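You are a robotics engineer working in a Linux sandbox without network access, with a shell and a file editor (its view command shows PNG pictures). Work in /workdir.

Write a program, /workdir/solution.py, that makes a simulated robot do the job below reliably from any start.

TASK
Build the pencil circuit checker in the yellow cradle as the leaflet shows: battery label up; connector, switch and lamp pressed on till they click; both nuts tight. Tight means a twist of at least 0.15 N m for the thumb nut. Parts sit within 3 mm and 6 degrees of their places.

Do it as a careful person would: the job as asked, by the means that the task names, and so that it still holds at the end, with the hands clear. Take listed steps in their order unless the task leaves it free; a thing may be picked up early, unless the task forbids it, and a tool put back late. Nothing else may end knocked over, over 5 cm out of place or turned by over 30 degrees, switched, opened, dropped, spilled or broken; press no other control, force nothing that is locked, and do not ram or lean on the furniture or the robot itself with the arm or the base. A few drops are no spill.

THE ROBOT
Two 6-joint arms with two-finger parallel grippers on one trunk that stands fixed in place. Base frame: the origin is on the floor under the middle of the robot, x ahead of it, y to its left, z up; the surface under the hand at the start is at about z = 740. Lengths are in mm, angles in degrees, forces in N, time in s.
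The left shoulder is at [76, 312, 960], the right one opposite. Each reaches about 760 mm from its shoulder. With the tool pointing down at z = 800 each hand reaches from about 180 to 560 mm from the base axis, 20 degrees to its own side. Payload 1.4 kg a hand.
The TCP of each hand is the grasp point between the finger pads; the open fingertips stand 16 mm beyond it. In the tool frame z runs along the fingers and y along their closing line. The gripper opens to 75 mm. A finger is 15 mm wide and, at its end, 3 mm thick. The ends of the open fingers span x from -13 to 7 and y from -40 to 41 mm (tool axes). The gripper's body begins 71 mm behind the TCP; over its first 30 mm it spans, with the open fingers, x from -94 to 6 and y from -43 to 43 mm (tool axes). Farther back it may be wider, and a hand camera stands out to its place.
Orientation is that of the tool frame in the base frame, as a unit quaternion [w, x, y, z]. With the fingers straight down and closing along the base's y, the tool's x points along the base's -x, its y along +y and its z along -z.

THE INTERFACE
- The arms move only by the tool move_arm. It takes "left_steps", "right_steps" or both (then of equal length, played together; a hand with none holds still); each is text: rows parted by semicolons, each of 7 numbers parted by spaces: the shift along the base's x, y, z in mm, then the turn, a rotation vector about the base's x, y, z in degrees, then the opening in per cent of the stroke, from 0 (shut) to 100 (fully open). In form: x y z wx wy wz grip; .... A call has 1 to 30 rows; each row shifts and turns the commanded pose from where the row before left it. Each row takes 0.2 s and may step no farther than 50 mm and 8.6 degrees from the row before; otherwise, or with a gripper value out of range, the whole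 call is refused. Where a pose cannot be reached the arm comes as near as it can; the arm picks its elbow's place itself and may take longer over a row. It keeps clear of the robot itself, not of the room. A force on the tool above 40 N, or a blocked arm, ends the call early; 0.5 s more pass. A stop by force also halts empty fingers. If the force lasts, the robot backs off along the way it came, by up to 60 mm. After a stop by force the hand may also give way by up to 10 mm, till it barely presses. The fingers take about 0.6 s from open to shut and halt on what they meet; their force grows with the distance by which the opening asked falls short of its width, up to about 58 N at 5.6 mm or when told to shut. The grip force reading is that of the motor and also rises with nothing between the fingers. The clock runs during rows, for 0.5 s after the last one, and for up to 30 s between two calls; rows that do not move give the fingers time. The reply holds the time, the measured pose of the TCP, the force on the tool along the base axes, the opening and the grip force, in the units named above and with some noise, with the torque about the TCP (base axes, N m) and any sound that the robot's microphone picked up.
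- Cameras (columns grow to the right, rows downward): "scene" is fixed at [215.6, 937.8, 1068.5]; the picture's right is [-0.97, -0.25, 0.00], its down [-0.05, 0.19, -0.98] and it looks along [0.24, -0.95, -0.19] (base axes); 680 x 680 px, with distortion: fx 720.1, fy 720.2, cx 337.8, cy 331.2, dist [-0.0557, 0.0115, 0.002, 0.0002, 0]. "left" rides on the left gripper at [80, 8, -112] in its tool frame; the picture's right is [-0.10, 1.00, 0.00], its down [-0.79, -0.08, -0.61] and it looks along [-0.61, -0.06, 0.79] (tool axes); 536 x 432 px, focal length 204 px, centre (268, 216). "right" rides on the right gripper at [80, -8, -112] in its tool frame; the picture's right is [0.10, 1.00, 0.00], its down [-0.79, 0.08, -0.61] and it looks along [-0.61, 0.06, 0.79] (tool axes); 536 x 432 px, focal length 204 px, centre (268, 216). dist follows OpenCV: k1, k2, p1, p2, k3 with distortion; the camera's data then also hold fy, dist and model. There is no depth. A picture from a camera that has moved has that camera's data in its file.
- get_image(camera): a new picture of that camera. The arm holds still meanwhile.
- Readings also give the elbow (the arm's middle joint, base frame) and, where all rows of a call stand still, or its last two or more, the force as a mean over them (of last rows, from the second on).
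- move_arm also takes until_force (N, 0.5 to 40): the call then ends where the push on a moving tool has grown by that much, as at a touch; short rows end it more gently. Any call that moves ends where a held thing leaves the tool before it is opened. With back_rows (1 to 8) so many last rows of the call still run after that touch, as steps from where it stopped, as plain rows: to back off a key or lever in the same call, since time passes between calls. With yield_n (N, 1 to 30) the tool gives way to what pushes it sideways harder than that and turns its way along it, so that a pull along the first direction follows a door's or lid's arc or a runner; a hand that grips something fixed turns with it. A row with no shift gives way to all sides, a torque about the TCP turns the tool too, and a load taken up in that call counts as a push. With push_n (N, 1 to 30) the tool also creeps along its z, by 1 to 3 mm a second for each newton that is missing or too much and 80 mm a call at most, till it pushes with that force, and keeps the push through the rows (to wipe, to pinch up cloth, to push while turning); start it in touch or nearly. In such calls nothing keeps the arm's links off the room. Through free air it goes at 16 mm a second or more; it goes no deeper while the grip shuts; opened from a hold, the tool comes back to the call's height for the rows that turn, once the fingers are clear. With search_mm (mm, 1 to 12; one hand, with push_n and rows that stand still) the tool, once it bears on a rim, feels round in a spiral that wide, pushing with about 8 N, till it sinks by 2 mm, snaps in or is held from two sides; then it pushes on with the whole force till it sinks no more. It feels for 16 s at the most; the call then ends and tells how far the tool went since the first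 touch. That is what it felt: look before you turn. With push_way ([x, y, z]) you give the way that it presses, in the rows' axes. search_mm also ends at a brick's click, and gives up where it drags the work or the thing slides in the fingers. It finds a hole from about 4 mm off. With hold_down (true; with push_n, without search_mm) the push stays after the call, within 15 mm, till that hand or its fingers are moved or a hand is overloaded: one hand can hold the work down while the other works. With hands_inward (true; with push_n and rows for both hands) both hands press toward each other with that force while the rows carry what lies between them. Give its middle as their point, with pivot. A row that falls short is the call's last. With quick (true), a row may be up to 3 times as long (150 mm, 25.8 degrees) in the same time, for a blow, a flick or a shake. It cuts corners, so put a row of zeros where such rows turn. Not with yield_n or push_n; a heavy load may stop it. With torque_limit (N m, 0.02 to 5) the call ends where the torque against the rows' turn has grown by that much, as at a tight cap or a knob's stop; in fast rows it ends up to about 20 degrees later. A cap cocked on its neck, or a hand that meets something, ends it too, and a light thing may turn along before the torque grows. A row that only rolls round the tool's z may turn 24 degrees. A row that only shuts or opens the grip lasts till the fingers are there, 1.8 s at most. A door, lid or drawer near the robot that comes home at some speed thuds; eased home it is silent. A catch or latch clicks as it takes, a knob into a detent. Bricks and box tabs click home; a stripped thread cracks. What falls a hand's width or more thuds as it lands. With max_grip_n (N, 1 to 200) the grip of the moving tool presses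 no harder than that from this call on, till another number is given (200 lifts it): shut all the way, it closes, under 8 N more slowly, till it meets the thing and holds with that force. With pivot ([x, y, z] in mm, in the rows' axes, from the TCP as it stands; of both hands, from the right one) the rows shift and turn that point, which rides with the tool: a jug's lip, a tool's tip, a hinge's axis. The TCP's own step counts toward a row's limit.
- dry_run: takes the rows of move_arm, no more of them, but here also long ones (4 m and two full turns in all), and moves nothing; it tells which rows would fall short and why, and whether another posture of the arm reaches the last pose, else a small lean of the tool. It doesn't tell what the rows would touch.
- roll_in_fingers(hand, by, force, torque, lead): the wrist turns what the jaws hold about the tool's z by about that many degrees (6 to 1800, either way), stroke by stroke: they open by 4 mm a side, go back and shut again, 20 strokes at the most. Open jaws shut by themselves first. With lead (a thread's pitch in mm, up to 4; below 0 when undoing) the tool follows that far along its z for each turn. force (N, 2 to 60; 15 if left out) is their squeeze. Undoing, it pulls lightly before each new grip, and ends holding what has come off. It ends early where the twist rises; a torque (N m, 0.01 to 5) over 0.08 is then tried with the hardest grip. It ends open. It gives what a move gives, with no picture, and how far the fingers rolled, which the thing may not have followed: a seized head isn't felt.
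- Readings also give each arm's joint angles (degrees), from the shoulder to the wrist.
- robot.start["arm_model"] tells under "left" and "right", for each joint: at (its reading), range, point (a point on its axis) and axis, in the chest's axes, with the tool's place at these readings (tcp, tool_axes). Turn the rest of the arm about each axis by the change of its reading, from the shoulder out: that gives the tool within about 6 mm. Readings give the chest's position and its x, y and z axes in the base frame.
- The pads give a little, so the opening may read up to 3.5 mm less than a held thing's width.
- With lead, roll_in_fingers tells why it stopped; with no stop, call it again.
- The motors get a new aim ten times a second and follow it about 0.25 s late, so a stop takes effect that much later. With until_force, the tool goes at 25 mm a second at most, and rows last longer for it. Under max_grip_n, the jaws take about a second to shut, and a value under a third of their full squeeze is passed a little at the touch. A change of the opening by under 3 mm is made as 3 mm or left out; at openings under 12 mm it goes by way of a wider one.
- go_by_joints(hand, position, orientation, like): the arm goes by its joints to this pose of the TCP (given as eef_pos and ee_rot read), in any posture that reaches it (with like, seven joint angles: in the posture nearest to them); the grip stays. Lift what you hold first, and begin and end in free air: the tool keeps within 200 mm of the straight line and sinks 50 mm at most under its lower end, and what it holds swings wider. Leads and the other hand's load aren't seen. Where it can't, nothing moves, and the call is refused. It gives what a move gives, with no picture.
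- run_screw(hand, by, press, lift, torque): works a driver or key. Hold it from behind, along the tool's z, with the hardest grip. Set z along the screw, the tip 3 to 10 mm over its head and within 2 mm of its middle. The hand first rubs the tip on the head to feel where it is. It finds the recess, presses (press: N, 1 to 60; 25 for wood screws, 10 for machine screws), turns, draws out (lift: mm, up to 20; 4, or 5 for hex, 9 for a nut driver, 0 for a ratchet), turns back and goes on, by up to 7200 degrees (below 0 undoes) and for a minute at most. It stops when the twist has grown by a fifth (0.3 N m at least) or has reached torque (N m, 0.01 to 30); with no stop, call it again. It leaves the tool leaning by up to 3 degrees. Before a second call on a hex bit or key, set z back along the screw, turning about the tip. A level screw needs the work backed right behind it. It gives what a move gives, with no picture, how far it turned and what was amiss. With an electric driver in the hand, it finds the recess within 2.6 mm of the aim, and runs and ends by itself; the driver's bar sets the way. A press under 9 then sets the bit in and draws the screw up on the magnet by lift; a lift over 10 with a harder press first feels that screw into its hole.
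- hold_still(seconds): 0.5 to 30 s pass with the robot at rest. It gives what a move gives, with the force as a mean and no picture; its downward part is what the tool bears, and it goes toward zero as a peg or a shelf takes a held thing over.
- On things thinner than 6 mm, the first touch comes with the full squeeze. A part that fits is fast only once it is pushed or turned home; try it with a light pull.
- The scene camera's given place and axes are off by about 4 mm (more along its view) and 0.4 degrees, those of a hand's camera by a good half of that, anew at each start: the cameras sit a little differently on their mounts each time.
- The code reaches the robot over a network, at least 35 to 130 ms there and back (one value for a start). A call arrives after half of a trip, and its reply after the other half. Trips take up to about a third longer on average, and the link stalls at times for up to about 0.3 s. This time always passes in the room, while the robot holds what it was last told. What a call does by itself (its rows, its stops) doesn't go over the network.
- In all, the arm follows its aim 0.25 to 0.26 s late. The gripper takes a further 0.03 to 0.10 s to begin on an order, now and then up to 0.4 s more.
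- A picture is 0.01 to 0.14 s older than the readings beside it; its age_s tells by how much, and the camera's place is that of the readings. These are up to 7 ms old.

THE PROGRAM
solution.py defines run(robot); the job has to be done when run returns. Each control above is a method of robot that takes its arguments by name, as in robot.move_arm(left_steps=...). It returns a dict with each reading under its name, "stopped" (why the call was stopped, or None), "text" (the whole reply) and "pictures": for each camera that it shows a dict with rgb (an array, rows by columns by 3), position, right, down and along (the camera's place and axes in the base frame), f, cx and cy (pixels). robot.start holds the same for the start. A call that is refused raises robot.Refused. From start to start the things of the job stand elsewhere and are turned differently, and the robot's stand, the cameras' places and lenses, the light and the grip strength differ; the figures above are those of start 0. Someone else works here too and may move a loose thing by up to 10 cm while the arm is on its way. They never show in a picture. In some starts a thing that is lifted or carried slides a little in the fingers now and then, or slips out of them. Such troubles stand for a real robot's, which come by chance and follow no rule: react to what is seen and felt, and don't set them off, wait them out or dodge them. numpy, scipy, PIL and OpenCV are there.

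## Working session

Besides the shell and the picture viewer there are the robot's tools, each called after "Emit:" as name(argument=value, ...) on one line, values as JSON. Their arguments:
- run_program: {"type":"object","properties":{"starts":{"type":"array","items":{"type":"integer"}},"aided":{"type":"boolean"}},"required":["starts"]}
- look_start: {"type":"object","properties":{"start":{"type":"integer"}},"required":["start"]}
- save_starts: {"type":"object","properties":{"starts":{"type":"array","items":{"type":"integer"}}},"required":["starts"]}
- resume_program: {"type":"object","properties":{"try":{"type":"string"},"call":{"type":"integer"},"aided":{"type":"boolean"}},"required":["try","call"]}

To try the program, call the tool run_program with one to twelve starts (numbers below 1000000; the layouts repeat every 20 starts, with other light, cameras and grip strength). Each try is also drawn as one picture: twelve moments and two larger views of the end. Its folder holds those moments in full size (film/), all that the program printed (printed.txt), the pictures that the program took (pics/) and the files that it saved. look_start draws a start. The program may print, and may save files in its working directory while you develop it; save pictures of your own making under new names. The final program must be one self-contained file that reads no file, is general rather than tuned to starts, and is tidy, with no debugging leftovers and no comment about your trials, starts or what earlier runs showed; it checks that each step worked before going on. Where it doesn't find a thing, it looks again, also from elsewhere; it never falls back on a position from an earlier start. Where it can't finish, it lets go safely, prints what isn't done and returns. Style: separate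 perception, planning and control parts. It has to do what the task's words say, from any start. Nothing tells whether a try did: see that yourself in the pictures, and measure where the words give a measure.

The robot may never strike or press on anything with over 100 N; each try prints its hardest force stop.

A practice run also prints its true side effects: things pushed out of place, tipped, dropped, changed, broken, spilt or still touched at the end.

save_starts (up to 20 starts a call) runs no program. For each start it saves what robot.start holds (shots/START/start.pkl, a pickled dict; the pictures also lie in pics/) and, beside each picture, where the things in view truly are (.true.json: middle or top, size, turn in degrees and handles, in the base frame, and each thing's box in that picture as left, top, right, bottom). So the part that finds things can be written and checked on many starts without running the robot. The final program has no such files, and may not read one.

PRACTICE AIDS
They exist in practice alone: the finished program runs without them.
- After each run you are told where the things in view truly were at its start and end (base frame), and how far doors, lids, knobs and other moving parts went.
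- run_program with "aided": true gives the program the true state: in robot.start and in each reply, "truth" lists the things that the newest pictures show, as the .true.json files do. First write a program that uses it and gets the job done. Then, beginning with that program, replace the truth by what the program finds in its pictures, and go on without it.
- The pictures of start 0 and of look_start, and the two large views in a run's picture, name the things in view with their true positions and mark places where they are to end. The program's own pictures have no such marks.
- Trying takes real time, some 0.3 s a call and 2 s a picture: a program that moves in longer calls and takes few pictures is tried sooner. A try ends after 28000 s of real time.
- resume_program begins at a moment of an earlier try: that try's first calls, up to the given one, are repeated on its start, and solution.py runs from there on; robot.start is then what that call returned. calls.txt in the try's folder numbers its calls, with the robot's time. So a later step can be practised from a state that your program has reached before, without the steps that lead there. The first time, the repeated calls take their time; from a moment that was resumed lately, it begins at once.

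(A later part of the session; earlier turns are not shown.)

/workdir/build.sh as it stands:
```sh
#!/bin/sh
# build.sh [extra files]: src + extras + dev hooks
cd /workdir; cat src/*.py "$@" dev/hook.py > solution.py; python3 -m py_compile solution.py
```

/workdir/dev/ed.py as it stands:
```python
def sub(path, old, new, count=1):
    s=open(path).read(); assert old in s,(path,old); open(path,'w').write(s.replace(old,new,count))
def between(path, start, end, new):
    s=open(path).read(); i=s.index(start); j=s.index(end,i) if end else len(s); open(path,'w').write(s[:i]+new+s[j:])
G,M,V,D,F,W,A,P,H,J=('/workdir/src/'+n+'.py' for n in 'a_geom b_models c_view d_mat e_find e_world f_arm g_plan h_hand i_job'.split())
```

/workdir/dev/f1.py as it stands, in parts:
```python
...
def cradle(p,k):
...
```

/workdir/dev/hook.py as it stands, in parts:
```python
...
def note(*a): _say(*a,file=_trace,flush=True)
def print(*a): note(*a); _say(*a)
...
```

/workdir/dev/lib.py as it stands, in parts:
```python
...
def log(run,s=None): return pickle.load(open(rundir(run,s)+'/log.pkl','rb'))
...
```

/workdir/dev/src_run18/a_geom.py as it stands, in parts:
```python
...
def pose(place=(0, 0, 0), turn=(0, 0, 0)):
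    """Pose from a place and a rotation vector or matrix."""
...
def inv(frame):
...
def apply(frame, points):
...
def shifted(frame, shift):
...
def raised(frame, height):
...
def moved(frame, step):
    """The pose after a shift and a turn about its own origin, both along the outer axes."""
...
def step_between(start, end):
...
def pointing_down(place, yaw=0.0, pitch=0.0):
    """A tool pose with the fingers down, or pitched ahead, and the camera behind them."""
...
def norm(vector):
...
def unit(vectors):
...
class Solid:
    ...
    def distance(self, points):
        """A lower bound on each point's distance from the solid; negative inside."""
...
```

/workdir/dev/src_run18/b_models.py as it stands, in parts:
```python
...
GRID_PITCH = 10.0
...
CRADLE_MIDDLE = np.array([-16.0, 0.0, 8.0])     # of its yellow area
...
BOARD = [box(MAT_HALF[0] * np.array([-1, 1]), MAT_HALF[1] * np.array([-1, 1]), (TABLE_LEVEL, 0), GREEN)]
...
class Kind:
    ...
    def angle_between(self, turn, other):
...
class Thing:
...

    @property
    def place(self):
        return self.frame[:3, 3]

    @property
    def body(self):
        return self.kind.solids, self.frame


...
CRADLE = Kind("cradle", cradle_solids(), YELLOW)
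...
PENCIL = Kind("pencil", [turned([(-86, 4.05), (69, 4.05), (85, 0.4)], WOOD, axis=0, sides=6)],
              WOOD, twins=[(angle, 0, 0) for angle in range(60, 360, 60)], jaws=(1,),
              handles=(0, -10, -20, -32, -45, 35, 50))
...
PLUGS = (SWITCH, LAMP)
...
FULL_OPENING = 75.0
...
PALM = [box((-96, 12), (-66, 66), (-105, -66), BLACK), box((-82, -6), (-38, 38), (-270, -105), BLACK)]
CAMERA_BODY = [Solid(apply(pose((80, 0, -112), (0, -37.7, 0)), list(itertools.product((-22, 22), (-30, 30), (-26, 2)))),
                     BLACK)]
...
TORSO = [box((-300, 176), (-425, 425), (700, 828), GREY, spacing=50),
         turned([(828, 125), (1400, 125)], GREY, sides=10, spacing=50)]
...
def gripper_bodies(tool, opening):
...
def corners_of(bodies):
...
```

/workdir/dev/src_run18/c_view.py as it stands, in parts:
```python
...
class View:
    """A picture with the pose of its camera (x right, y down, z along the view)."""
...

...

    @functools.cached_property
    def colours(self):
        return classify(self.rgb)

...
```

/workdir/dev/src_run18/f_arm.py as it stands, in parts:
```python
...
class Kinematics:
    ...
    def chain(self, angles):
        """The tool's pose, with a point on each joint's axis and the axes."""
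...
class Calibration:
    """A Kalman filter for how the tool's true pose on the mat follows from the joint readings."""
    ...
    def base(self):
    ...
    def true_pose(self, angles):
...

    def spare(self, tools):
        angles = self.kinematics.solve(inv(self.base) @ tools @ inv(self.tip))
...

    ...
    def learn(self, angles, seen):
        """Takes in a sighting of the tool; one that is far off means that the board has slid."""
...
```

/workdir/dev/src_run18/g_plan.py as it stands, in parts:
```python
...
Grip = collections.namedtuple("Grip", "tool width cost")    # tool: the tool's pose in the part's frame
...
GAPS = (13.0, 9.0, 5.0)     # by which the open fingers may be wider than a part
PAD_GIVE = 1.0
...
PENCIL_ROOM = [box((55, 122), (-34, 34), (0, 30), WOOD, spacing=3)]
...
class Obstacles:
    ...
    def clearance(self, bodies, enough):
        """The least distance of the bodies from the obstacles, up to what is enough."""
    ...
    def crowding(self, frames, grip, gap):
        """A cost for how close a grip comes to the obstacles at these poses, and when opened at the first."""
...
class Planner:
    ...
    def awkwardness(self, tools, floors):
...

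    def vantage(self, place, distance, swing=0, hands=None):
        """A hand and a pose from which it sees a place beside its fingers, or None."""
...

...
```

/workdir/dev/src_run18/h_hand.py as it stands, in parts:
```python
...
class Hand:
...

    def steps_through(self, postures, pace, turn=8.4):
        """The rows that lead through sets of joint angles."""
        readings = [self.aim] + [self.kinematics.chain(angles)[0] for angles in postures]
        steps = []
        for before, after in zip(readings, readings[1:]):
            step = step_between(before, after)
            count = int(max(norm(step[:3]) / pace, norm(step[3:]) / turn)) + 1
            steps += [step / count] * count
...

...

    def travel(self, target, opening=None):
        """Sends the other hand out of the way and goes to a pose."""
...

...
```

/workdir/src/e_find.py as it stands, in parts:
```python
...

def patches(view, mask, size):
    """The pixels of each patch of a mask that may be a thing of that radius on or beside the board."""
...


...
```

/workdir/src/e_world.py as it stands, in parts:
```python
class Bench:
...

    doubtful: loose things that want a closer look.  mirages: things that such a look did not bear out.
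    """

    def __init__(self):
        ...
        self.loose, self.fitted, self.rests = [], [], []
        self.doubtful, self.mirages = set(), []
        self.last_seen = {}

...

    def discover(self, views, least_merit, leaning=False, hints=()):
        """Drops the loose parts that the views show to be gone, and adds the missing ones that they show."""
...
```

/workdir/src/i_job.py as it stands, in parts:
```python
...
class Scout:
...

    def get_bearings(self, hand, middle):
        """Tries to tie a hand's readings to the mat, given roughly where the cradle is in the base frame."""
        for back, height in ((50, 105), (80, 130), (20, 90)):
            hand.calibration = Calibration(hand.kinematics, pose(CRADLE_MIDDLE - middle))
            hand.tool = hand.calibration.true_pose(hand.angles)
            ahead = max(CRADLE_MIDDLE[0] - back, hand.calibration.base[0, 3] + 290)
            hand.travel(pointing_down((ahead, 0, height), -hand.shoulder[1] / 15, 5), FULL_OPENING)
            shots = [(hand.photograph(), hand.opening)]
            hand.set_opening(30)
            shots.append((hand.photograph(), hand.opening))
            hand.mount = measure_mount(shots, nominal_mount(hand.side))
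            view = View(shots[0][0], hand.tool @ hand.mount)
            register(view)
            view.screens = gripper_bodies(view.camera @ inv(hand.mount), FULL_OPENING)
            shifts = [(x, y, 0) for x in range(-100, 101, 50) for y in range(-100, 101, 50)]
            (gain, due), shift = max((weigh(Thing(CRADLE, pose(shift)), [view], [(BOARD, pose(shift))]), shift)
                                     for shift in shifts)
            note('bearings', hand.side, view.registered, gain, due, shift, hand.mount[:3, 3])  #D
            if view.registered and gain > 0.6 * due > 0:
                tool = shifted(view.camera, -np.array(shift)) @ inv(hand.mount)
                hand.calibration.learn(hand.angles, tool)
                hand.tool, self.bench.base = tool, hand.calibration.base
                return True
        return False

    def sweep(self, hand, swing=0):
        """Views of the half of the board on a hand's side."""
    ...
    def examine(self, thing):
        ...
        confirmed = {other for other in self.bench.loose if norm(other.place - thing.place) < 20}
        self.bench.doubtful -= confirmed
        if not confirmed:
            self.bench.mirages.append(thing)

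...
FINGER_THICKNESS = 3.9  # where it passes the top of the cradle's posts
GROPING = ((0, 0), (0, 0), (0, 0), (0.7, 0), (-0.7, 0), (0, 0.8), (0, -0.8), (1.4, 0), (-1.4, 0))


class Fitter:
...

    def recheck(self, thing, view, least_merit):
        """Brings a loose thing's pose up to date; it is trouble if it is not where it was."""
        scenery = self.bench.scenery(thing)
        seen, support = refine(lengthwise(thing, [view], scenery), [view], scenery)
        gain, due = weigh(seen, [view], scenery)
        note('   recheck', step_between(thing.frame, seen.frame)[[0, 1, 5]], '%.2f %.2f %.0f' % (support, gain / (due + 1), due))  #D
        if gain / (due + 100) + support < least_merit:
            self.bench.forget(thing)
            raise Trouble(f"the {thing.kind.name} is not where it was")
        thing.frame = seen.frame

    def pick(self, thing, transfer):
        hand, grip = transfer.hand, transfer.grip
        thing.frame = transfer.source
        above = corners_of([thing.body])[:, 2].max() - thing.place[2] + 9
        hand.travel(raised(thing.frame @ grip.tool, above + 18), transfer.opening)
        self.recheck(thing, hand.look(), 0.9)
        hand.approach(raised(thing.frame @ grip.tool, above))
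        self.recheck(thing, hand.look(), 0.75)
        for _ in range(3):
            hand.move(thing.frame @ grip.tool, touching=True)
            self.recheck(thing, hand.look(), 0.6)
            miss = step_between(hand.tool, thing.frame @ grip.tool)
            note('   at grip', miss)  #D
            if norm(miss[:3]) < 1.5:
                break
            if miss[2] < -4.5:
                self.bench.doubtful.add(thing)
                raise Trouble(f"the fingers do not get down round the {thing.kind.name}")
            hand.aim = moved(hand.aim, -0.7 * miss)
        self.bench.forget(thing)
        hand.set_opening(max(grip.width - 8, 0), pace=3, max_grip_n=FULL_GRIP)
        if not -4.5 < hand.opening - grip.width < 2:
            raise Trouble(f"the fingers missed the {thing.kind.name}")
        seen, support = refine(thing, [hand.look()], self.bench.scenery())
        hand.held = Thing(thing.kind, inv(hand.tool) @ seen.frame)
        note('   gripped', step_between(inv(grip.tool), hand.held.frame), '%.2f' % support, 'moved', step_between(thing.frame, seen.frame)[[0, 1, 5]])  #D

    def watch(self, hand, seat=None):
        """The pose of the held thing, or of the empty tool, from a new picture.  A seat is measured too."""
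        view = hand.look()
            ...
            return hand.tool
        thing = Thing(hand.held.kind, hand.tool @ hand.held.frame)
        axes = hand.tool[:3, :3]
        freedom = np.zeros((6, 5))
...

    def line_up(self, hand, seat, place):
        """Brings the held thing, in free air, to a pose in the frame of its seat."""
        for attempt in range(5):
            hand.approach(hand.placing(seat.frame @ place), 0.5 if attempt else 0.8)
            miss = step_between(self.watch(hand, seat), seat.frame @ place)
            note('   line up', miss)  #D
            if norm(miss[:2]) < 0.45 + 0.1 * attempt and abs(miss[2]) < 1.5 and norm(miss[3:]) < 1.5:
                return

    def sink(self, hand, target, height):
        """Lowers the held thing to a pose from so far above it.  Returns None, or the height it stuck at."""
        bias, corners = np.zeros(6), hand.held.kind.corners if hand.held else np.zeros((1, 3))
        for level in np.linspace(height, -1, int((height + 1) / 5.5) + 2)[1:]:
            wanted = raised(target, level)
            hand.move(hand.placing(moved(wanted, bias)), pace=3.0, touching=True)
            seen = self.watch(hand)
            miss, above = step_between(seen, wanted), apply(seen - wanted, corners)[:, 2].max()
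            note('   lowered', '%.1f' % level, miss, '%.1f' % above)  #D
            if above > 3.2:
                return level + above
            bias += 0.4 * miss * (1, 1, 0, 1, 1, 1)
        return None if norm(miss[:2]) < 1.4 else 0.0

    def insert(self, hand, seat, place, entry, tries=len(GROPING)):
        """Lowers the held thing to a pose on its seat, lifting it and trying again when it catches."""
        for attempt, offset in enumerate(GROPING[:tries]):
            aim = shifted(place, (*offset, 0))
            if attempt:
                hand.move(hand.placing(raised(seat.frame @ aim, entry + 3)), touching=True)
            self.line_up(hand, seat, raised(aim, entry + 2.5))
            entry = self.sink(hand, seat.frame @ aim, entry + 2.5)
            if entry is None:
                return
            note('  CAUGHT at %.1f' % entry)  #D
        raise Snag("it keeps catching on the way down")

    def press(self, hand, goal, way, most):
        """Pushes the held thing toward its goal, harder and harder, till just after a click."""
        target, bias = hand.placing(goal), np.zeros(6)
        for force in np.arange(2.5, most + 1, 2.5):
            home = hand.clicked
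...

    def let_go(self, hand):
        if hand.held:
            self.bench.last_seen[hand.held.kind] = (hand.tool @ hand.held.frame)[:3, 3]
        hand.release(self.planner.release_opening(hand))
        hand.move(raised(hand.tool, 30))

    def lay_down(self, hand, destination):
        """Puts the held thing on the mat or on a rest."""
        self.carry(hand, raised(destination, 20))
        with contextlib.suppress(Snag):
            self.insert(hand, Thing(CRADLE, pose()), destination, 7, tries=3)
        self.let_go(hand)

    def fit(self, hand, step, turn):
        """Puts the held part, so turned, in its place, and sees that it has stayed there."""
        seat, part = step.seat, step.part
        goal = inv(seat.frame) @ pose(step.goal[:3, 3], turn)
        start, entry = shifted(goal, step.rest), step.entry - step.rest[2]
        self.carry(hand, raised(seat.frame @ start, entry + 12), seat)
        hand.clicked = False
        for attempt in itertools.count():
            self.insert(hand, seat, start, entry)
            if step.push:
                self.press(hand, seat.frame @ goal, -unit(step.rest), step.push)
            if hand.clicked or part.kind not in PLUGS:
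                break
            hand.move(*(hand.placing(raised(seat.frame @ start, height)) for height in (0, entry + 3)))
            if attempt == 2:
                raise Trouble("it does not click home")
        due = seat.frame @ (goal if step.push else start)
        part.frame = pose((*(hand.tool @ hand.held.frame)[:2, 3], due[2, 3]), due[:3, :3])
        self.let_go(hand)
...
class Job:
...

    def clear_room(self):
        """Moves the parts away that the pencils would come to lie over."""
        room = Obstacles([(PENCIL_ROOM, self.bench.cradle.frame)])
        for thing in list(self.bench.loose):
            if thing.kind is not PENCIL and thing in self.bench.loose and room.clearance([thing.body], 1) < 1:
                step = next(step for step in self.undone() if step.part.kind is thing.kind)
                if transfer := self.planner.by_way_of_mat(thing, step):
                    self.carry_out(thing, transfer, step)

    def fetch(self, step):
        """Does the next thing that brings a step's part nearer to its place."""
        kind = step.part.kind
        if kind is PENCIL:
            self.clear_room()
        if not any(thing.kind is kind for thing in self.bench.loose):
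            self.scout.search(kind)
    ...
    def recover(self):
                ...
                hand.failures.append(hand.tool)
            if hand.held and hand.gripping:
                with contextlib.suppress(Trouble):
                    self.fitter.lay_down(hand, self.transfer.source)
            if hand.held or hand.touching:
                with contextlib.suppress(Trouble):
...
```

```bash
cd /workdir; export OMP_NUM_THREADS=1; cat > dev/t12.py <<'E'
exec(open('/workdir/dev/lib.py').read())
rows=[]
for d in sorted(glob.glob('/workdir/runs/01[5-8]_*')):
    try: L=pickle.load(open(d+'/log.pkl','rb'))
    except Exception: continue
    for e in L:
        if e['kind']!='move': continue
        r=e['reply'];s=e['side']
        T=pose(r[s+'_eef_pos'],Rotation.from_quat(np.roll(r[s+'_ee_rot'],-1)).as_matrix())
        bad=any("robot's body" in str(v) for k,v in r.items() if k!='text')
        ds=[min(so.distance(apply(T,c)).min() for so in TORSO) for c in (PALM[0].corners,PALM[1].corners,CAMERA_BODY[0].corners)]
        rows.append((min(ds),d[-12:],e['n'],s,bad,np.round(ds),T[:3,3],T[:3,0],np.array(r[s+'_joint angles'])[[0,1,3,4,5,6]].round()))
seen=collections.Counter()
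for r in sorted(rows,key=lambda r:r[0]):
    k=(r[1],r[4]); seen[k]+=1
    if seen[k]==1 and (r[4] or r[0]<45): print(*r[1:])
E
python3 dev/t12.py
```

```text
016_start117 391 right False [ 9. 51. 39.] [ 244.1 -193.1  777. ] [-0.67  0.74 -0.04] [ 20.   8. 150.  18.  91.  68.]
016_start109 248 left False [35. 64. 11.] [205.8  42.4 765.4] [-0.96  0.05  0.28] [ 47.  39. 111.  41.  77.  44.]
018_start125 237 right False [ 11.  51. 108.] [ 278.3 -107.4  776.6] [ 0.55 -0.83  0.02] [ 50.  24. 127.  28.  91. -73.]
017_start104 90 left False [ 12.  51. 140.] [291.7  56.7 770.2] [ 0.69  0.73 -0.04] [ 53.  31. 116.  32.  88. -81.]
018_start126 434 left False [ 13.  53. 116.] [283.9  31.9 779.1] [0.59 0.81 0.03] [ 58.  34. 110.  36.  92. -68.]
018_start132 267 right False [14. 51. 48.] [215.5 -64.  773. ] [-0.64 -0.77  0.08] [ 54.  32. 115.  37.  88.   4.]
018_start124 94 left False [ 14.  51. 118.] [290.3  54.3 771. ] [ 0.44  0.9  -0.04] [ 52.  33. 112.  34.  88. -64.]
016_start116 407 right False [15. 52. 18.] [ 236.1 -202.9  773.5] [-0.82 -0.57  0.01] [ 28.  16. 140.  24.  88.  -6.]
018_start133 452 right False [15. 55. 74.] [236.5  66.7 791.1] [-0.03 -0.99  0.15] [ 68.  57.  65.  66.  92. -21.]
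016_start119 1166 left False [ 95. 112.  16.] [311.6 -51.4 774.9] [-0.96  0.02 -0.28] [ 55.  45.  89.  38. 104.  54.]
016_start112 6 right False [ 96. 125.  18.] [256.6  48.5 856.5] [-0.83 -0.55 -0.05] [58. 38. 82. 57. 90. 24.]
017_start112 6 right False [ 96. 127.  19.] [257.4  48.6 856.1] [-0.83 -0.55 -0.05] [58. 39. 81. 57. 89. 24.]
016_start110 442 left False [21. 62. 35.] [ 229.  -160.1  784.2] [-0.1   0.98 -0.18] [ 70.  60.  59.  52.  86. -14.]
018_start121 158 right False [57. 89. 23.] [303.8  29.9 781.7] [-0.71 -0.64 -0.29] [ 52.  36. 103.  23.  89.  10.]
018_start128 438 right False [25. 60. 46.] [ 262.3 -235.5  772.9] [-0.5  -0.86  0.03] [ 25.  18. 138.  26.  90. -35.]
016_start115 469 right False [113. 101.  27.] [ 366.6 -207.4  806.5] [-0.82 -0.11 -0.57] [ 19.   8. 145.  -7.  97.   9.]
018_start133 231 right True [28. 60. 80.] [ 220.  -134.5  809.3] [ 0.22 -0.98  0.01] [ 54.  12. 134.  36.  89. -49.]
017_start100 281 left False [76. 99. 31.] [268.2 248.6 843.1] [-0.92 -0.35 -0.17] [ 11.  -5. 141.  34.  94.  31.]
016_start112 114 right True [47. 66. 31.] [ 243.5 -135.2  768. ] [-1.   -0.07 -0.05] [ 36.  20. 135.  21.  90.  32.]
018_start134 427 right False [63. 94. 33.] [335.2  -6.4 784. ] [-0.51 -0.65 -0.56] [ 47.  26. 126.  -6.  90.  -4.]
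016_start102 661 right False [ 40.  70. 154.] [325.1 -36.7 777.7] [ 0.55 -0.84 -0.03] [ 51.  35. 107.  34.  89. -72.]
017_start119 70 left False [120. 140.  40.] [325.1 211.7 773.2] [-0.99  0.08 -0.11] [ 18.  24. 128.  23.  93.  13.]
018_start120 380 right False [43. 85. 55.] [290.5 244.6 820.3] [-0.17 -0.83 -0.53] [ 66.  62.  49.  37.  82. -11.]
018_start131 99 left False [138. 142.  44.] [376.5 207.8 806.8] [-0.89  0.07 -0.44] [ 17.  14. 134.   6.  95.  11.]
```

```bash
cd /workdir; export OMP_NUM_THREADS=1; cat > /tmp/e1.py <<'E'
exec(open('/workdir/dev/ed.py').read())
# 1. bearings
between(J,"    def get_bearings(self, hand, middle):","    def sweep(self",'''    def get_bearings(self, hand, middle):
        """Tries to tie a hand's readings to the mat, given roughly where the cradle is in the base frame."""
        for back, height in ((50, 105), (80, 130), (20, 90)):
            hand.calibration = Calibration(hand.kinematics, pose(CRADLE_MIDDLE - middle))
            hand.tool = hand.calibration.true_pose(hand.angles)
            hand.travel(self.planner.lookout(hand, back, height), FULL_OPENING)
            shots = [(hand.photograph(), hand.opening)]
            hand.set_opening(30)
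            shots.append((hand.photograph(), hand.opening))
            hand.mount = measure_mount(shots, nominal_mount(hand.side))
            view = View(shots[0][0], hand.tool @ hand.mount)
            register(view)
            view.screens = gripper_bodies(view.camera @ inv(hand.mount), FULL_OPENING)
            miscount = cradle_shift(view) if view.registered else None
            note('bearings', hand.side, view.registered, miscount, hand.mount[:3, 3], hand.angles)  #D
            if miscount is not None:
                hand.tool = shifted(view.camera, -miscount) @ inv(hand.mount)
                hand.calibration.learn(hand.angles, hand.tool)
                self.bench.base = hand.calibration.base
                return True
        return False

''')
sub(F,"def patches(view",'''def cradle_shift(view):
    """The whole squares of the grid by which the cradle shows off its place, or None if it does not show."""
    def weight(shift):
        return weigh(Thing(CRADLE, pose(shift)), [view], [(BOARD, pose(shift))])

    best = np.zeros(3)
    for squares in (range(-10, 11, 5), range(-3, 4)):
        best = max((best + GRID_PITCH * np.array([x, y, 0]) for x in squares for y in squares), key=weight)
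    gain, due = weight(best)
    return best if gain > 0.6 * due > 0 else None


def patches(view''')
sub(P,"    def vantage(self",'''    def refuge(self, hand):
        """A pose in which a hand can lay down what it holds, or None."""
        thing = Thing(hand.held.kind, hand.tool @ hand.held.frame)
        grip, obstacles = Grip(inv(hand.held.frame), hand.opening + PAD_GIVE, 0), Obstacles(self.bench.obstacles())
        frames = np.array([frames[0] @ twin for frames in self.stations(thing) for twin in thing.kind.twins])
        costs = self.awkwardness(frames.reshape(-1, 4, 4) @ grip.tool, 0.0)[self.hands.index(hand)]
        for frame in frames[np.argsort(costs)[:np.isfinite(costs).sum()]]:
            if obstacles.crowding([frame], grip, GAPS[-1]) + self.misgiving(hand, frame @ grip.tool, frame[:3, 3]) < 8:
                return frame
        return None

    @staticmethod
    def lookout(hand, back, height):
        """A pose so far before and above the cradle, or as near to that as the hand easily gets."""
        ahead = max(CRADLE_MIDDLE[0] - back, hand.calibration.base[0, 3] + 290)
        tool = pointing_down((ahead, 0, height), -hand.shoulder[1] / 15, 5)
        homeward = unit((hand.shoulder - tool[:3, 3]) * (1, 1, 0))
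        nearer = (shifted(tool, distance * homeward) for distance in range(0, 200, 10))
        return next((other for other in nearer if hand.spare(other) > 5), tool)

    def vantage(self''')
sub(P,"@functools.cache\ndef grips_for",'''def likeliest_shift(place, snags):
    """How far beside its place, as that is seen, to lower a thing that has caught at these spots."""
    shifts = np.array([(x, y, 0) for x in range(-10, 11) for y in range(-10, 11)]) / 5
    odds = np.exp(-np.linalg.norm(shifts, axis=1) ** 1.5)
    for snag in snags:
        odds *= 1 - 0.7 * np.exp(-np.sum((place + shifts - snag)[:, :2] ** 2, axis=1) / 0.7)
    return shifts[odds.argmax()]


@functools.cache
def grips_for''')
# 2. reach guard
between(H,"    def steps_through(self","        steps = []",'''    def steps_through(self, postures, pace, turn=8.4):
        """The rows that lead through sets of joint angles."""
        postures = list(postures)
        if self.kinematics.spare(postures[-1]) < -5:
            raise Trouble("the arm does not reach")
        readings = [self.aim] + [self.kinematics.chain(angles)[0] for angles in postures]
''')
sub(H,"    def travel(self",'''    def tap(self, target):
        """Dips below a pose and back, just far enough to overcome the friction in the joints."""
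        depth = (norm((target[:3, 3] - self.shoulder)[:2]) / 280) ** 2
        self.move(raised(target, -depth), raised(target, -depth), target, touching=True)

    def travel(self''')
# 3. pick
sub(J,"GROPING = ((0, 0), (0, 0), (0, 0), (0.7, 0), (-0.7, 0), (0, 0.8), (0, -0.8), (1.4, 0), (-1.4, 0))\n",
      "PINS_OUT = 5.7          # a plug that stays so far above its place under a push stands beside its holes\n")
between(J,"    def recheck(self","    def watch(self",'''    def recheck(self, thing, view, least_merit):
        """Brings a loose thing's pose up to date; it is trouble if it is not where it was."""
        _, colouring, support, seen = rated(thing, [view], self.bench.scenery(thing))
        note('   recheck', step_between(thing.frame, seen.frame)[[0, 1, 5]], '%.2f %.2f' % (support, colouring))  #D
        if colouring + support < least_merit:
            self.bench.forget(thing)
            raise Trouble(f"the {thing.kind.name} is not where it was")
        thing.frame = seen.frame

    def reach_round(self, hand, thing, grip):
        """Brings the open fingers down round a loose thing."""
        for attempt in range(6):
            hand.move(thing.frame @ grip.tool, touching=True)
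            self.recheck(thing, hand.look(), 0.6)
            miss = step_between(hand.tool, thing.frame @ grip.tool)
            note('   at grip', miss)  #D
            if norm(miss[:3] @ hand.tool[:3, :3] * (1, 0.7, 1)) < 1.3 + 0.3 * attempt:
                return
            if miss[2] < (-4.5 if attempt else -7.5):
                break
            hand.aim = moved(hand.aim, -0.6 * miss)
        self.bench.doubtful.add(thing)
        raise Trouble(f"the fingers do not get down round the {thing.kind.name}")

    def pick(self, thing, transfer):
        hand, grip = transfer.hand, transfer.grip
        thing.frame = transfer.source
        above = corners_of([thing.body])[:, 2].max() - thing.place[2] + 9
        hand.travel(raised(thing.frame @ grip.tool, above + 18), transfer.opening)
        view = hand.look()
        self.recheck(thing, view, 0.9)
        if self.bench.belies(view, thing):
            raise Trouble(f"the {thing.kind.name} lies otherwise than it seemed")
        hand.approach(raised(thing.frame @ grip.tool, above))
        self.recheck(thing, hand.look(), 0.75)
        self.reach_round(hand, thing, grip)
        self.bench.forget(thing)
        hand.set_opening(max(grip.width - 8, 0), pace=3, max_grip_n=FULL_GRIP)
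        if not -3.8 < hand.opening - grip.width < 1.5:
            raise Trouble(f"the fingers missed the {thing.kind.name}")
        view = hand.look()
        askew = step_between(inv(grip.tool), inv(hand.tool) @ thing.frame)
        thing.frame = hand.tool @ moved(inv(grip.tool), askew * FREE_IN_JAWS)
        seen = refine(thing, [view], self.bench.scenery())[0]
        hand.held = Thing(thing.kind, inv(hand.tool) @ seen.frame)
        note('   gripped', step_between(inv(grip.tool), hand.held.frame), 'before', askew)  #D

''')
sub(J,"PINS_OUT =","FREE_IN_JAWS = np.array([1, 0, 1, 0, 1, 0])     # the shifts and turns that closing jaws do not set right\nPINS_OUT =")
# 4, 5
between(J,"    def line_up(self","    def let_go(self",'''    def line_up(self, hand, seat, place):
        """Brings the held thing, in free air, to a pose in the frame of its seat."""
        for attempt in range(5):
            hand.approach(hand.placing(seat.frame @ place), 0.5 if attempt else 0.8)
            miss = step_between(self.watch(hand, seat), seat.frame @ place)
            note('   line up', miss)  #D
            if norm(miss[:2]) < 0.45 + 0.1 * attempt and abs(miss[2]) < 1.5 and norm(miss[3:]) < 1.5:
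                return
        if norm(miss[:2]) > 3 or abs(miss[2]) > 6:
            raise Trouble("the hand does not come to rest where it should")

    def sink(self, hand, target, height, lead):
        """Lowers the held thing to a pose from so far above it, aiming off by a lead against its drift.

        Returns None, or the height at which it stuck.
        """
        bias, corners = np.r_[lead, 0, 0, 0], hand.held.kind.corners if hand.held else np.zeros((1, 3))
        for level in np.linspace(height, -1, int((height + 1) / 5.5) + 2)[1:]:
            wanted = raised(target, level)
            for lower in (functools.partial(hand.move, pace=3.0, touching=True), hand.tap):
                lower(hand.placing(moved(wanted, bias)))
                seen = self.watch(hand)
                miss, above = step_between(seen, wanted), apply(seen - wanted, corners)[:, 2].max()
                note('   lowered', '%.1f' % level, miss, '%.1f' % above)  #D
                if above < 3.2:
                    break
            if above >= 3.2 or norm(miss[:2]) > 5:
                return max(level + above, 0.0)
            bias += 0.4 * miss * (1, 1, 0, 1, 1, 1)
        return None if norm(miss[:2]) < 1.4 else 0.0

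    def insert(self, hand, seat, place, entry, tries=10, finish=lambda: True):
        """Lowers the held thing to a pose on its seat and finishes there; when either fails, it lifts and gropes."""
        snags, lead = [], np.zeros(3)
        while len(snags) < tries:
            spot = shifted(place, likeliest_shift(apply(seat.frame, place[:3, 3]), snags) @ seat.frame[:3, :3])
            aim = shifted(spot, lead @ seat.frame[:3, :3])
            if snags:
                hand.move(hand.placing(raised(seat.frame @ aim, entry + 3)), touching=True)
            self.line_up(hand, seat, raised(aim, entry + 2.5))
            stuck = self.sink(hand, seat.frame @ spot, entry + 2.5, lead)
            if stuck is None and finish():
                return
            entry = min(entry, 2.0) if stuck is None else stuck
            snags.append(hand.load[:3, 3])
            lead = np.clip(lead + 0.5 * (apply(seat.frame, spot[:3, 3]) - snags[-1]), -2, 2) * (1, 1, 0)
            note('  CAUGHT at', stuck and round(stuck, 1), 'spot', (spot - place)[:2, 3], 'landed', (snags[-1] - apply(seat.frame, place[:3, 3]))[:2], 'lead', lead[:2])  #D
        raise Snag("it keeps catching on the way down")

    def press(self, hand, goal, way, most):
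        """Pushes the held thing toward its goal, harder and harder, till just after a click."""
        target, bias = hand.placing(goal), np.zeros(6)
        for force in np.arange(2.5, most + 1, 2.5):
            home = hand.clicked
            hand.lean(moved(target, bias), force * way)
            sighted = hand.look().registered
            miss = step_between(hand.load, goal) * sighted
            note('   press', force, miss)  #D
            if home or (force >= 12.5 and miss[:3] @ way > PINS_OUT):
                break
            miss[:3] -= way * (miss[:3] @ way)
            bias += 0.6 * miss
        hand.move(shifted(target, way * ((hand.tool - target)[:3, 3] @ way)), touching=True)
        self.watch(hand)

''')
between(J,"    def let_go(self","        due = seat.frame @ (goal if step.push else start)",'''    def let_go(self, hand):
        if hand.held:
            self.bench.last_seen[hand.held.kind] = hand.load[:3, 3]
        hand.release(self.planner.release_opening(hand))
        hand.move(raised(hand.tool, 30))

    def lay_down(self, hand, destination):
        """Puts the held thing on the mat or on a rest."""
        rests = (rest for rest in self.bench.rests if norm((rest.place - destination[:3, 3])[:2]) < 12)
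        seat = next(rests, Thing(CRADLE, pose()))
        place = inv(seat.frame) @ destination
        self.carry(hand, raised(destination, 22))
        with contextlib.suppress(Snag):
            self.insert(hand, seat, place, 9, tries=3)
        self.let_go(hand)

    def fit(self, hand, step, turn):
        """Puts the held part, so turned, in its place, and sees that it has stayed there."""
        seat, part = step.seat, step.part
        goal = inv(seat.frame) @ pose(step.goal[:3, 3], turn)
        start, entry = shifted(goal, step.rest), step.entry - step.rest[2]

        def push_home():
            if step.push:
                self.press(hand, seat.frame @ goal, -unit(step.rest), step.push)
            return hand.clicked or part.kind not in PLUGS

        self.carry(hand, raised(seat.frame @ start, entry + 12), seat)
        hand.clicked = False
        self.insert(hand, seat, start, entry, finish=push_home)
''')
sub(J,"pose((*(hand.tool @ hand.held.frame)[:2, 3], due[2, 3]), due[:3, :3])","pose((*hand.load[:2, 3], due[2, 3]), due[:3, :3])")
sub(J,"        thing = Thing(hand.held.kind, hand.tool @ hand.held.frame)\n        axes","        thing = Thing(hand.held.kind, hand.load)\n        axes")
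sub(P,"thing = Thing(hand.held.kind, hand.tool @ hand.held.frame)","thing = Thing(hand.held.kind, hand.load)")
sub(H,"    def spare(self, tools):",'''    @property
    def load(self):
        """The pose of the held thing, or else of the tool itself."""
        return self.tool @ self.held.frame if self.held else self.tool

    def spare(self, tools):''')
# examined
sub(W,"    doubtful: loose things that want a closer look.  mirages: things that such a look did not bear out.",
      "    doubtful: loose things that want a closer look.\n    examined, mirages: things that such a look did and did not bear out.")
sub(W,"self.doubtful, self.mirages = set(), []","self.doubtful, self.examined, self.mirages = set(), set(), []")
sub(W,"    def discover(self",'''    def belies(self, view, thing):
        """Whether a view casts doubt on how a loose thing lies."""
        if thing not in self.examined:
            scenery = self.scenery(thing)
            other = polished(rated(thing, [view], scenery), [view], scenery).thing
            if thing.kind.angle_between(other.frame, thing.frame) > 16 or norm(other.place - thing.place) > 2.5:
                self.doubtful.add(thing)
        return thing in self.doubtful

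    def discover(self''')
sub(J,"        self.bench.doubtful -= confirmed\n","        self.bench.doubtful -= confirmed\n        self.bench.examined |= confirmed\n")
sub(J,"                    self.fitter.lay_down(hand, self.transfer.source)",'''                    refuge = self.planner.refuge(hand)
                    self.fitter.lay_down(hand, self.transfer.source if refuge is None else refuge)''')
E
python3 /tmp/e1.py; ./build.sh; cat dev/t11.py
```

```text
# survey finder test on the first views of full runs: t10.py run starts...
exec(open('/workdir/dev/lib.py').read())
cv2.setNumThreads(1); note=lambda *a:None
run=int(sys.argv[1])
for s in map(int,sys.argv[2:]):
    n1=int(open(rundir(run,s)+'/trace.txt').read().split('STEP battery')[1].split('#')[1].split()[0])
    vs=list(views(run,s,only=range(n1)).values()); b=board_of(s); B=Bench(); B.base=pose(-b)
    t0=time.time(); f=find_things(vs,list(KIT)+[PLUG_REST,PENCIL_REST],B.scenery()); t1=time.time()
    tr=true_things(list({(t['name'],tuple(t['centre'])):t for v in vs for t in v.e['truth']}.values()),b); good=[]; odd=[]
    for m,t in f:
        e=[(norm(fr[:3,3]-t.place),t.kind.angle_between(fr,t.frame)*(k not in (NUT,PENCIL)),i) for i,(k,fr) in enumerate(tr) if k is t.kind]
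        if e and min(e)[0]<2.5 and min(e)[1]<5 and t.frame[2,2]>.9: good.append('%s%.2f'%(t.kind.name[:2],m)); tr.pop(min(e)[2])
        elif t.kind in (PLUG_REST,PENCIL_REST): odd.append("R")
        elif m>.9: odd.append('?%s %.2f %s %s'%(t.kind.name,m,t.place.round(),t.frame[2,:3]))
    print(s,'%.0fs'%(t1-t0),' '.join(good[-3:]),*odd,'missed',[(k.name,fr[:3,3].tolist()) for k,fr in tr])
```

```bash
cd /workdir; export OMP_NUM_THREADS=1; cat > /tmp/e2.py <<'E'
exec(open('/workdir/dev/ed.py').read())
sub(J,"entry = min(entry, 2.0) if stuck is None else stuck","entry = entry if stuck is None else stuck")
between(W,"    def belies(self","    def discover(self",'''    def belies(self, view, thing):
        """Whether a view casts doubt on how a loose thing lies."""
        if thing not in self.examined:
            fit = rated(thing, [view], self.scenery(thing))
            one, other = fit.thing, polished(fit, [view], self.scenery(thing)).thing
            if thing.kind.angle_between(one.frame, other.frame) > 16 or norm(one.place - other.place) > 2.5:
                self.doubtful.add(thing)
        return thing in self.doubtful

''')
sub(P,"[frames[0] @ twin for frames in self.stations(thing) for twin in thing.kind.twins]","[station[0] @ twin for station in self.stations(thing) for twin in thing.kind.twins]")
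between(J,"    def clear_room(self","    def fetch(self",'''    def clear_room(self):
        """Moves the parts away that the pencils would come to lie over."""
        room = Obstacles([(PENCIL_ROOM, self.bench.cradle.frame)])

        def in_the_way(thing):
            return thing.kind is not PENCIL and thing in self.bench.loose and room.clearance([thing.body], 1) < 1

        for thing in filter(in_the_way, list(self.bench.doubtful)):
            self.scout.examine(thing)
        for thing in filter(in_the_way, list(self.bench.loose)):
            step = next(step for step in self.undone() if step.part.kind is thing.kind)
            if transfer := self.planner.by_way_of_mat(thing, step):
                self.carry_out(thing, transfer, step)

''')
between(J,"            if hand.held and hand.gripping:\n                with","            if hand.held or hand.touching:",'''            for place in [self.planner.refuge(hand), self.transfer.source] if hand.held else []:
                with contextlib.suppress(Trouble):
                    if place is not None and hand.held and hand.gripping:
                        self.fitter.lay_down(hand, place)
''')
E
python3 /tmp/e2.py; ./build.sh; cat dev/t9.py; (python3 dev/t11.py 18 120 121 123 124 125 126 > /tmp/a.txt & python3 dev/t11.py 18 127 128 131 132 133 134 > /tmp/b.txt; wait); cat /tmp/a.txt /tmp/b.txt | cut -c1-250
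```

```text
exec(open('dev/lib.py').read())
note=print
class R: pass
def mkjob(s):
    r=R(); r.start=start(s); j=Job(r); b=board_of(s)
    for h in j.hands: h.calibration=Calibration(h.kinematics,pose(-b))
    j.bench.base=pose(-b); j.bench.loose=[Thing(k,f) for k,f in true_things(truth(s),b)]
    for t in j.bench.loose:
        if t.kind is PENCIL: t.frame=pose(t.place)
    j.bench.rests=[Thing(PENCIL_REST,pose((x,y,0))) for x in (-55,45) for y in (125,175)]+[Thing(PLUG_REST,pose((x,-250,0),(0,0,90))) for x in (-45,55)]
    if s==9: j.bench.loose.append(Thing(BAR,BAR.resting((-168.4,39),rot((0,0,91))@rot((90,0,0)),-12)))
    if s==15: j.bench.loose.append(Thing(SWITCH,SWITCH.resting((3.8,-356.6),rot((0,0,-20))@rot((90,0,0)),-12)))
    if s==3: j.bench.loose.append(Thing(SWITCH,SWITCH.resting((172,-259),rot((0,0,-50))@rot((0,90,0)),-12)))
    return j
if __name__=='__main__':
  if len(sys.argv)>2: note=lambda *a:None
  rng=np.random.default_rng(1)
  for s in map(int,sys.argv[1:]):
    j=mkjob(s); steps=j.steps; out=[]; t0=time.time()
    def settle(t,tr):
        turn=max([l@tw[:3,:3] for l in t.kind.lies for tw in t.kind.twins],key=lambda l:np.sum(l*tr.destination[:3,:3]))
        t.frame=t.kind.resting(tr.destination[:3,3],turn,2*(t.kind in (SWITCH,LAMP) and turn[2,2]>.9))
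    def show(t,tr): out.append('%s%s:%s%.0f/%.0f'%('' if tr.final else '*',t.kind.name[:3],tr.hand.side[0],*[np.degrees(np.arccos(min(1,-(f@tr.grip.tool)[2,2]))) for f in (tr.source,tr.destination)]))
    for st in steps:
        kind=st.part.kind
        if kind is PENCIL:
            room=Obstacles([(PENCIL_ROOM,pose())])
            for t in j.bench.loose:
                if t.kind is not PENCIL and room.clearance([t.body],1)<1:
                    tr=j.planner.by_way_of_mat(t,next(x for x in steps if x.part.kind is t.kind)); show(t,tr); settle(t,tr)
        for i in range(4):
            things=[t for t in j.bench.loose if t.kind is kind]; tr=None
            for plan,t in itertools.product((j.planner.straight_in,j.planner.by_way_of_mat),things):
                tr=plan(t,st)
                if tr: break
            if not tr: out.append('FAIL '+st.name+str(len(things))); break
            show(t,tr)
            if tr.final:
                j.bench.loose.remove(t); st.part.frame=tr.destination; j.bench.fitted.append(st.part)
                if kind is BATTERY: st.part.frame=moved(st.part.frame,np.array([rng.uniform(-.8,2.2),rng.uniform(-.7,.7),0,0,0,rng.uniform(-2,2)])); out.append('b%.1f'%st.part.place[0])
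                if kind is CONNECTOR:
                    out.append(str((tr.grip.tool@[0,0,FINGER_TIP,1])[:3].round(1)))
                    h,tool=j.planner.pinch((3,0,13.7)); out.append('pinch %s%.0f'%(h.side[0],np.degrees(np.arccos(-tool[2,2]))))
                if kind is NUT: h,g,y=j.planner.strokes(st.part); out.append('(%s%.0f:%d)'%(h.side[0],np.degrees(np.arccos(-g[2,2])),y))
                break
            settle(t,tr)
    print(s,'%.0fs'%(time.time()-t0),*out,flush=True)
120 40s pe1.42 sw1.24 co1.18 R R R R ?battery 1.15 [-223.  -97.    1.] [ 0. -1.  0.] R missed []
121 36s ba1.56 cl1.45 co1.37 R R R R R R ?pencil 0.90 [  8. 415.  -8.] [0. 0. 1.] missed []
123 51s ba1.53 la1.49 co1.38 R R R R R R ?switch 1.45 [ 171. -258.   -2.] [-1.  0.  0.] ?battery 1.10 [-228. -156.   -3.] [ 0.  0. -1.] ?battery 0.95 [-223.   26.    1.] [ 0. -1.  0.] missed []
124 31s cl1.45 ba1.44 co1.26 R R R R R R missed []
125 29s ba1.60 sw1.53 co1.39 R R R R R R missed []
126 38s la1.52 sw1.42 co1.38 R R R R R R ?pencil 0.96 [  3. 389.  -8.] [0. 0. 1.] ?pencil 0.92 [164. 386.  -8.] [0. 0. 1.] ?pencil 0.91 [ 34. 449.  18.] [0. 0. 1.] R missed []
127 36s th1.41 co1.28 sw1.25 R R R R R R missed []
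128 37s cl1.30 ba1.27 co1.12 R R R R R R ?pencil 0.99 [-49. 389.  -8.] [0. 0. 1.] missed []
131 34s ba1.57 sw1.49 co1.39 R R R R R R missed []
132 30s la1.55 co1.46 sw1.39 R R R R R R missed []
133 33s ba1.53 sw1.51 co1.29 R R R R R R ?pencil 0.91 [-39. 388.  -8.] [0. 0. 1.] missed []
134 27s pe1.49 sw1.42 co1.29 R R R R R R ?pencil 0.94 [-42. 387.  -8.] [0. 0. 1.] missed []
```

```bash
cd /workdir; export OMP_NUM_THREADS=1; cat > dev/t13.py <<'E'
__name__='x'
exec(open('dev/t9.py').read())
note=lambda *a:None
for s in (0,3,12):
    j=mkjob(s)
    for h in j.hands:
        t=j.planner.lookout(h,50,105)
        print(s,h.side,'park %.0f'%h.spare(h.calibration.base@pointing_down((260,430 if h.side=='left' else -430,960))),'glimpse %.0f'%h.spare(h.calibration.base@pointing_down((380,0,980),0,20)),t[:3,3],'%.0f'%h.spare(t))
    out=[]
    for st in j.steps[::2]+j.steps[-1:]:
        t=next(t for t in j.bench.loose if t.kind is st.part.kind); tr=j.planner.straight_in(t,st)
        if not tr: continue
        j.bench.loose.remove(t); h=tr.hand; h.tool=tr.destination@tr.grip.tool; h.held=Thing(t.kind,inv(tr.grip.tool)); h.opening=tr.grip.width-1
        t0=time.time(); r=j.planner.refuge(h); out.append((t.kind.name,None if r is None else r[:3,3].round().tolist(),round(time.time()-t0,1))); h.held=None
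    print(out)
print([likeliest_shift(np.zeros(3),s)[:2] for s in ([],[np.zeros(3)],[np.array([.6,1.1,0])],[np.array([.3,0,0]),np.array([-.5,0,0])])])
E
python3 dev/t13.py
```

```text
0 left park 17 glimpse 15 [-66.   0. 105.] 8
0 right park 17 glimpse 15 [-110.82  -39.89  105.  ] 6
[('battery', [-130.0, 50.0, 9.0], 0.1), ('pencil', None, 0.0), ('clamp bar', [-130.0, 50.0, 4.0], 0.0), ('thumb nut', [-110.0, 210.0, 9.0], 0.0), ('switch', [-45.0, -250.0, 16.0], 0.0), ('lamp', [-45.0, -250.0, 16.0], 0.0)]
3 left park 17 glimpse 15 [-99.11  37.47 105.  ] 5
3 right park 17 glimpse 15 [-66.   0. 105.] 24
[('battery', [-110.0, 230.0, 9.0], 0.1), ('pencil', None, 0.0), ('thumb nut', [-90.0, -90.0, 9.0], 0.0), ('lamp', [-45.0, -250.0, 16.0], 0.0)]
12 left park 17 glimpse 15 [-35.   0. 105.] 35
12 right park 17 glimpse 15 [-35.   0. 105.] 20
[('battery', [90.0, 270.0, 9.0], 0.1), ('pencil', None, 0.0), ('clamp bar', [90.0, 250.0, 4.0], 0.0), ('thumb nut', [-50.0, -150.0, 9.0], 0.0), ('switch', [-45.0, -250.0, 16.0], 0.0), ('lamp', [-45.0, -250.0, 16.0], 0.0)]
[array([0., 0.]), array([-0.6, -0.2]), array([0., 0.]), array([ 0. , -0.8])]
```

```bash
cd /workdir; ./build.sh; rm -rf dev/src_run19; cp -r src dev/src_run19
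```

```text
(no output)
```

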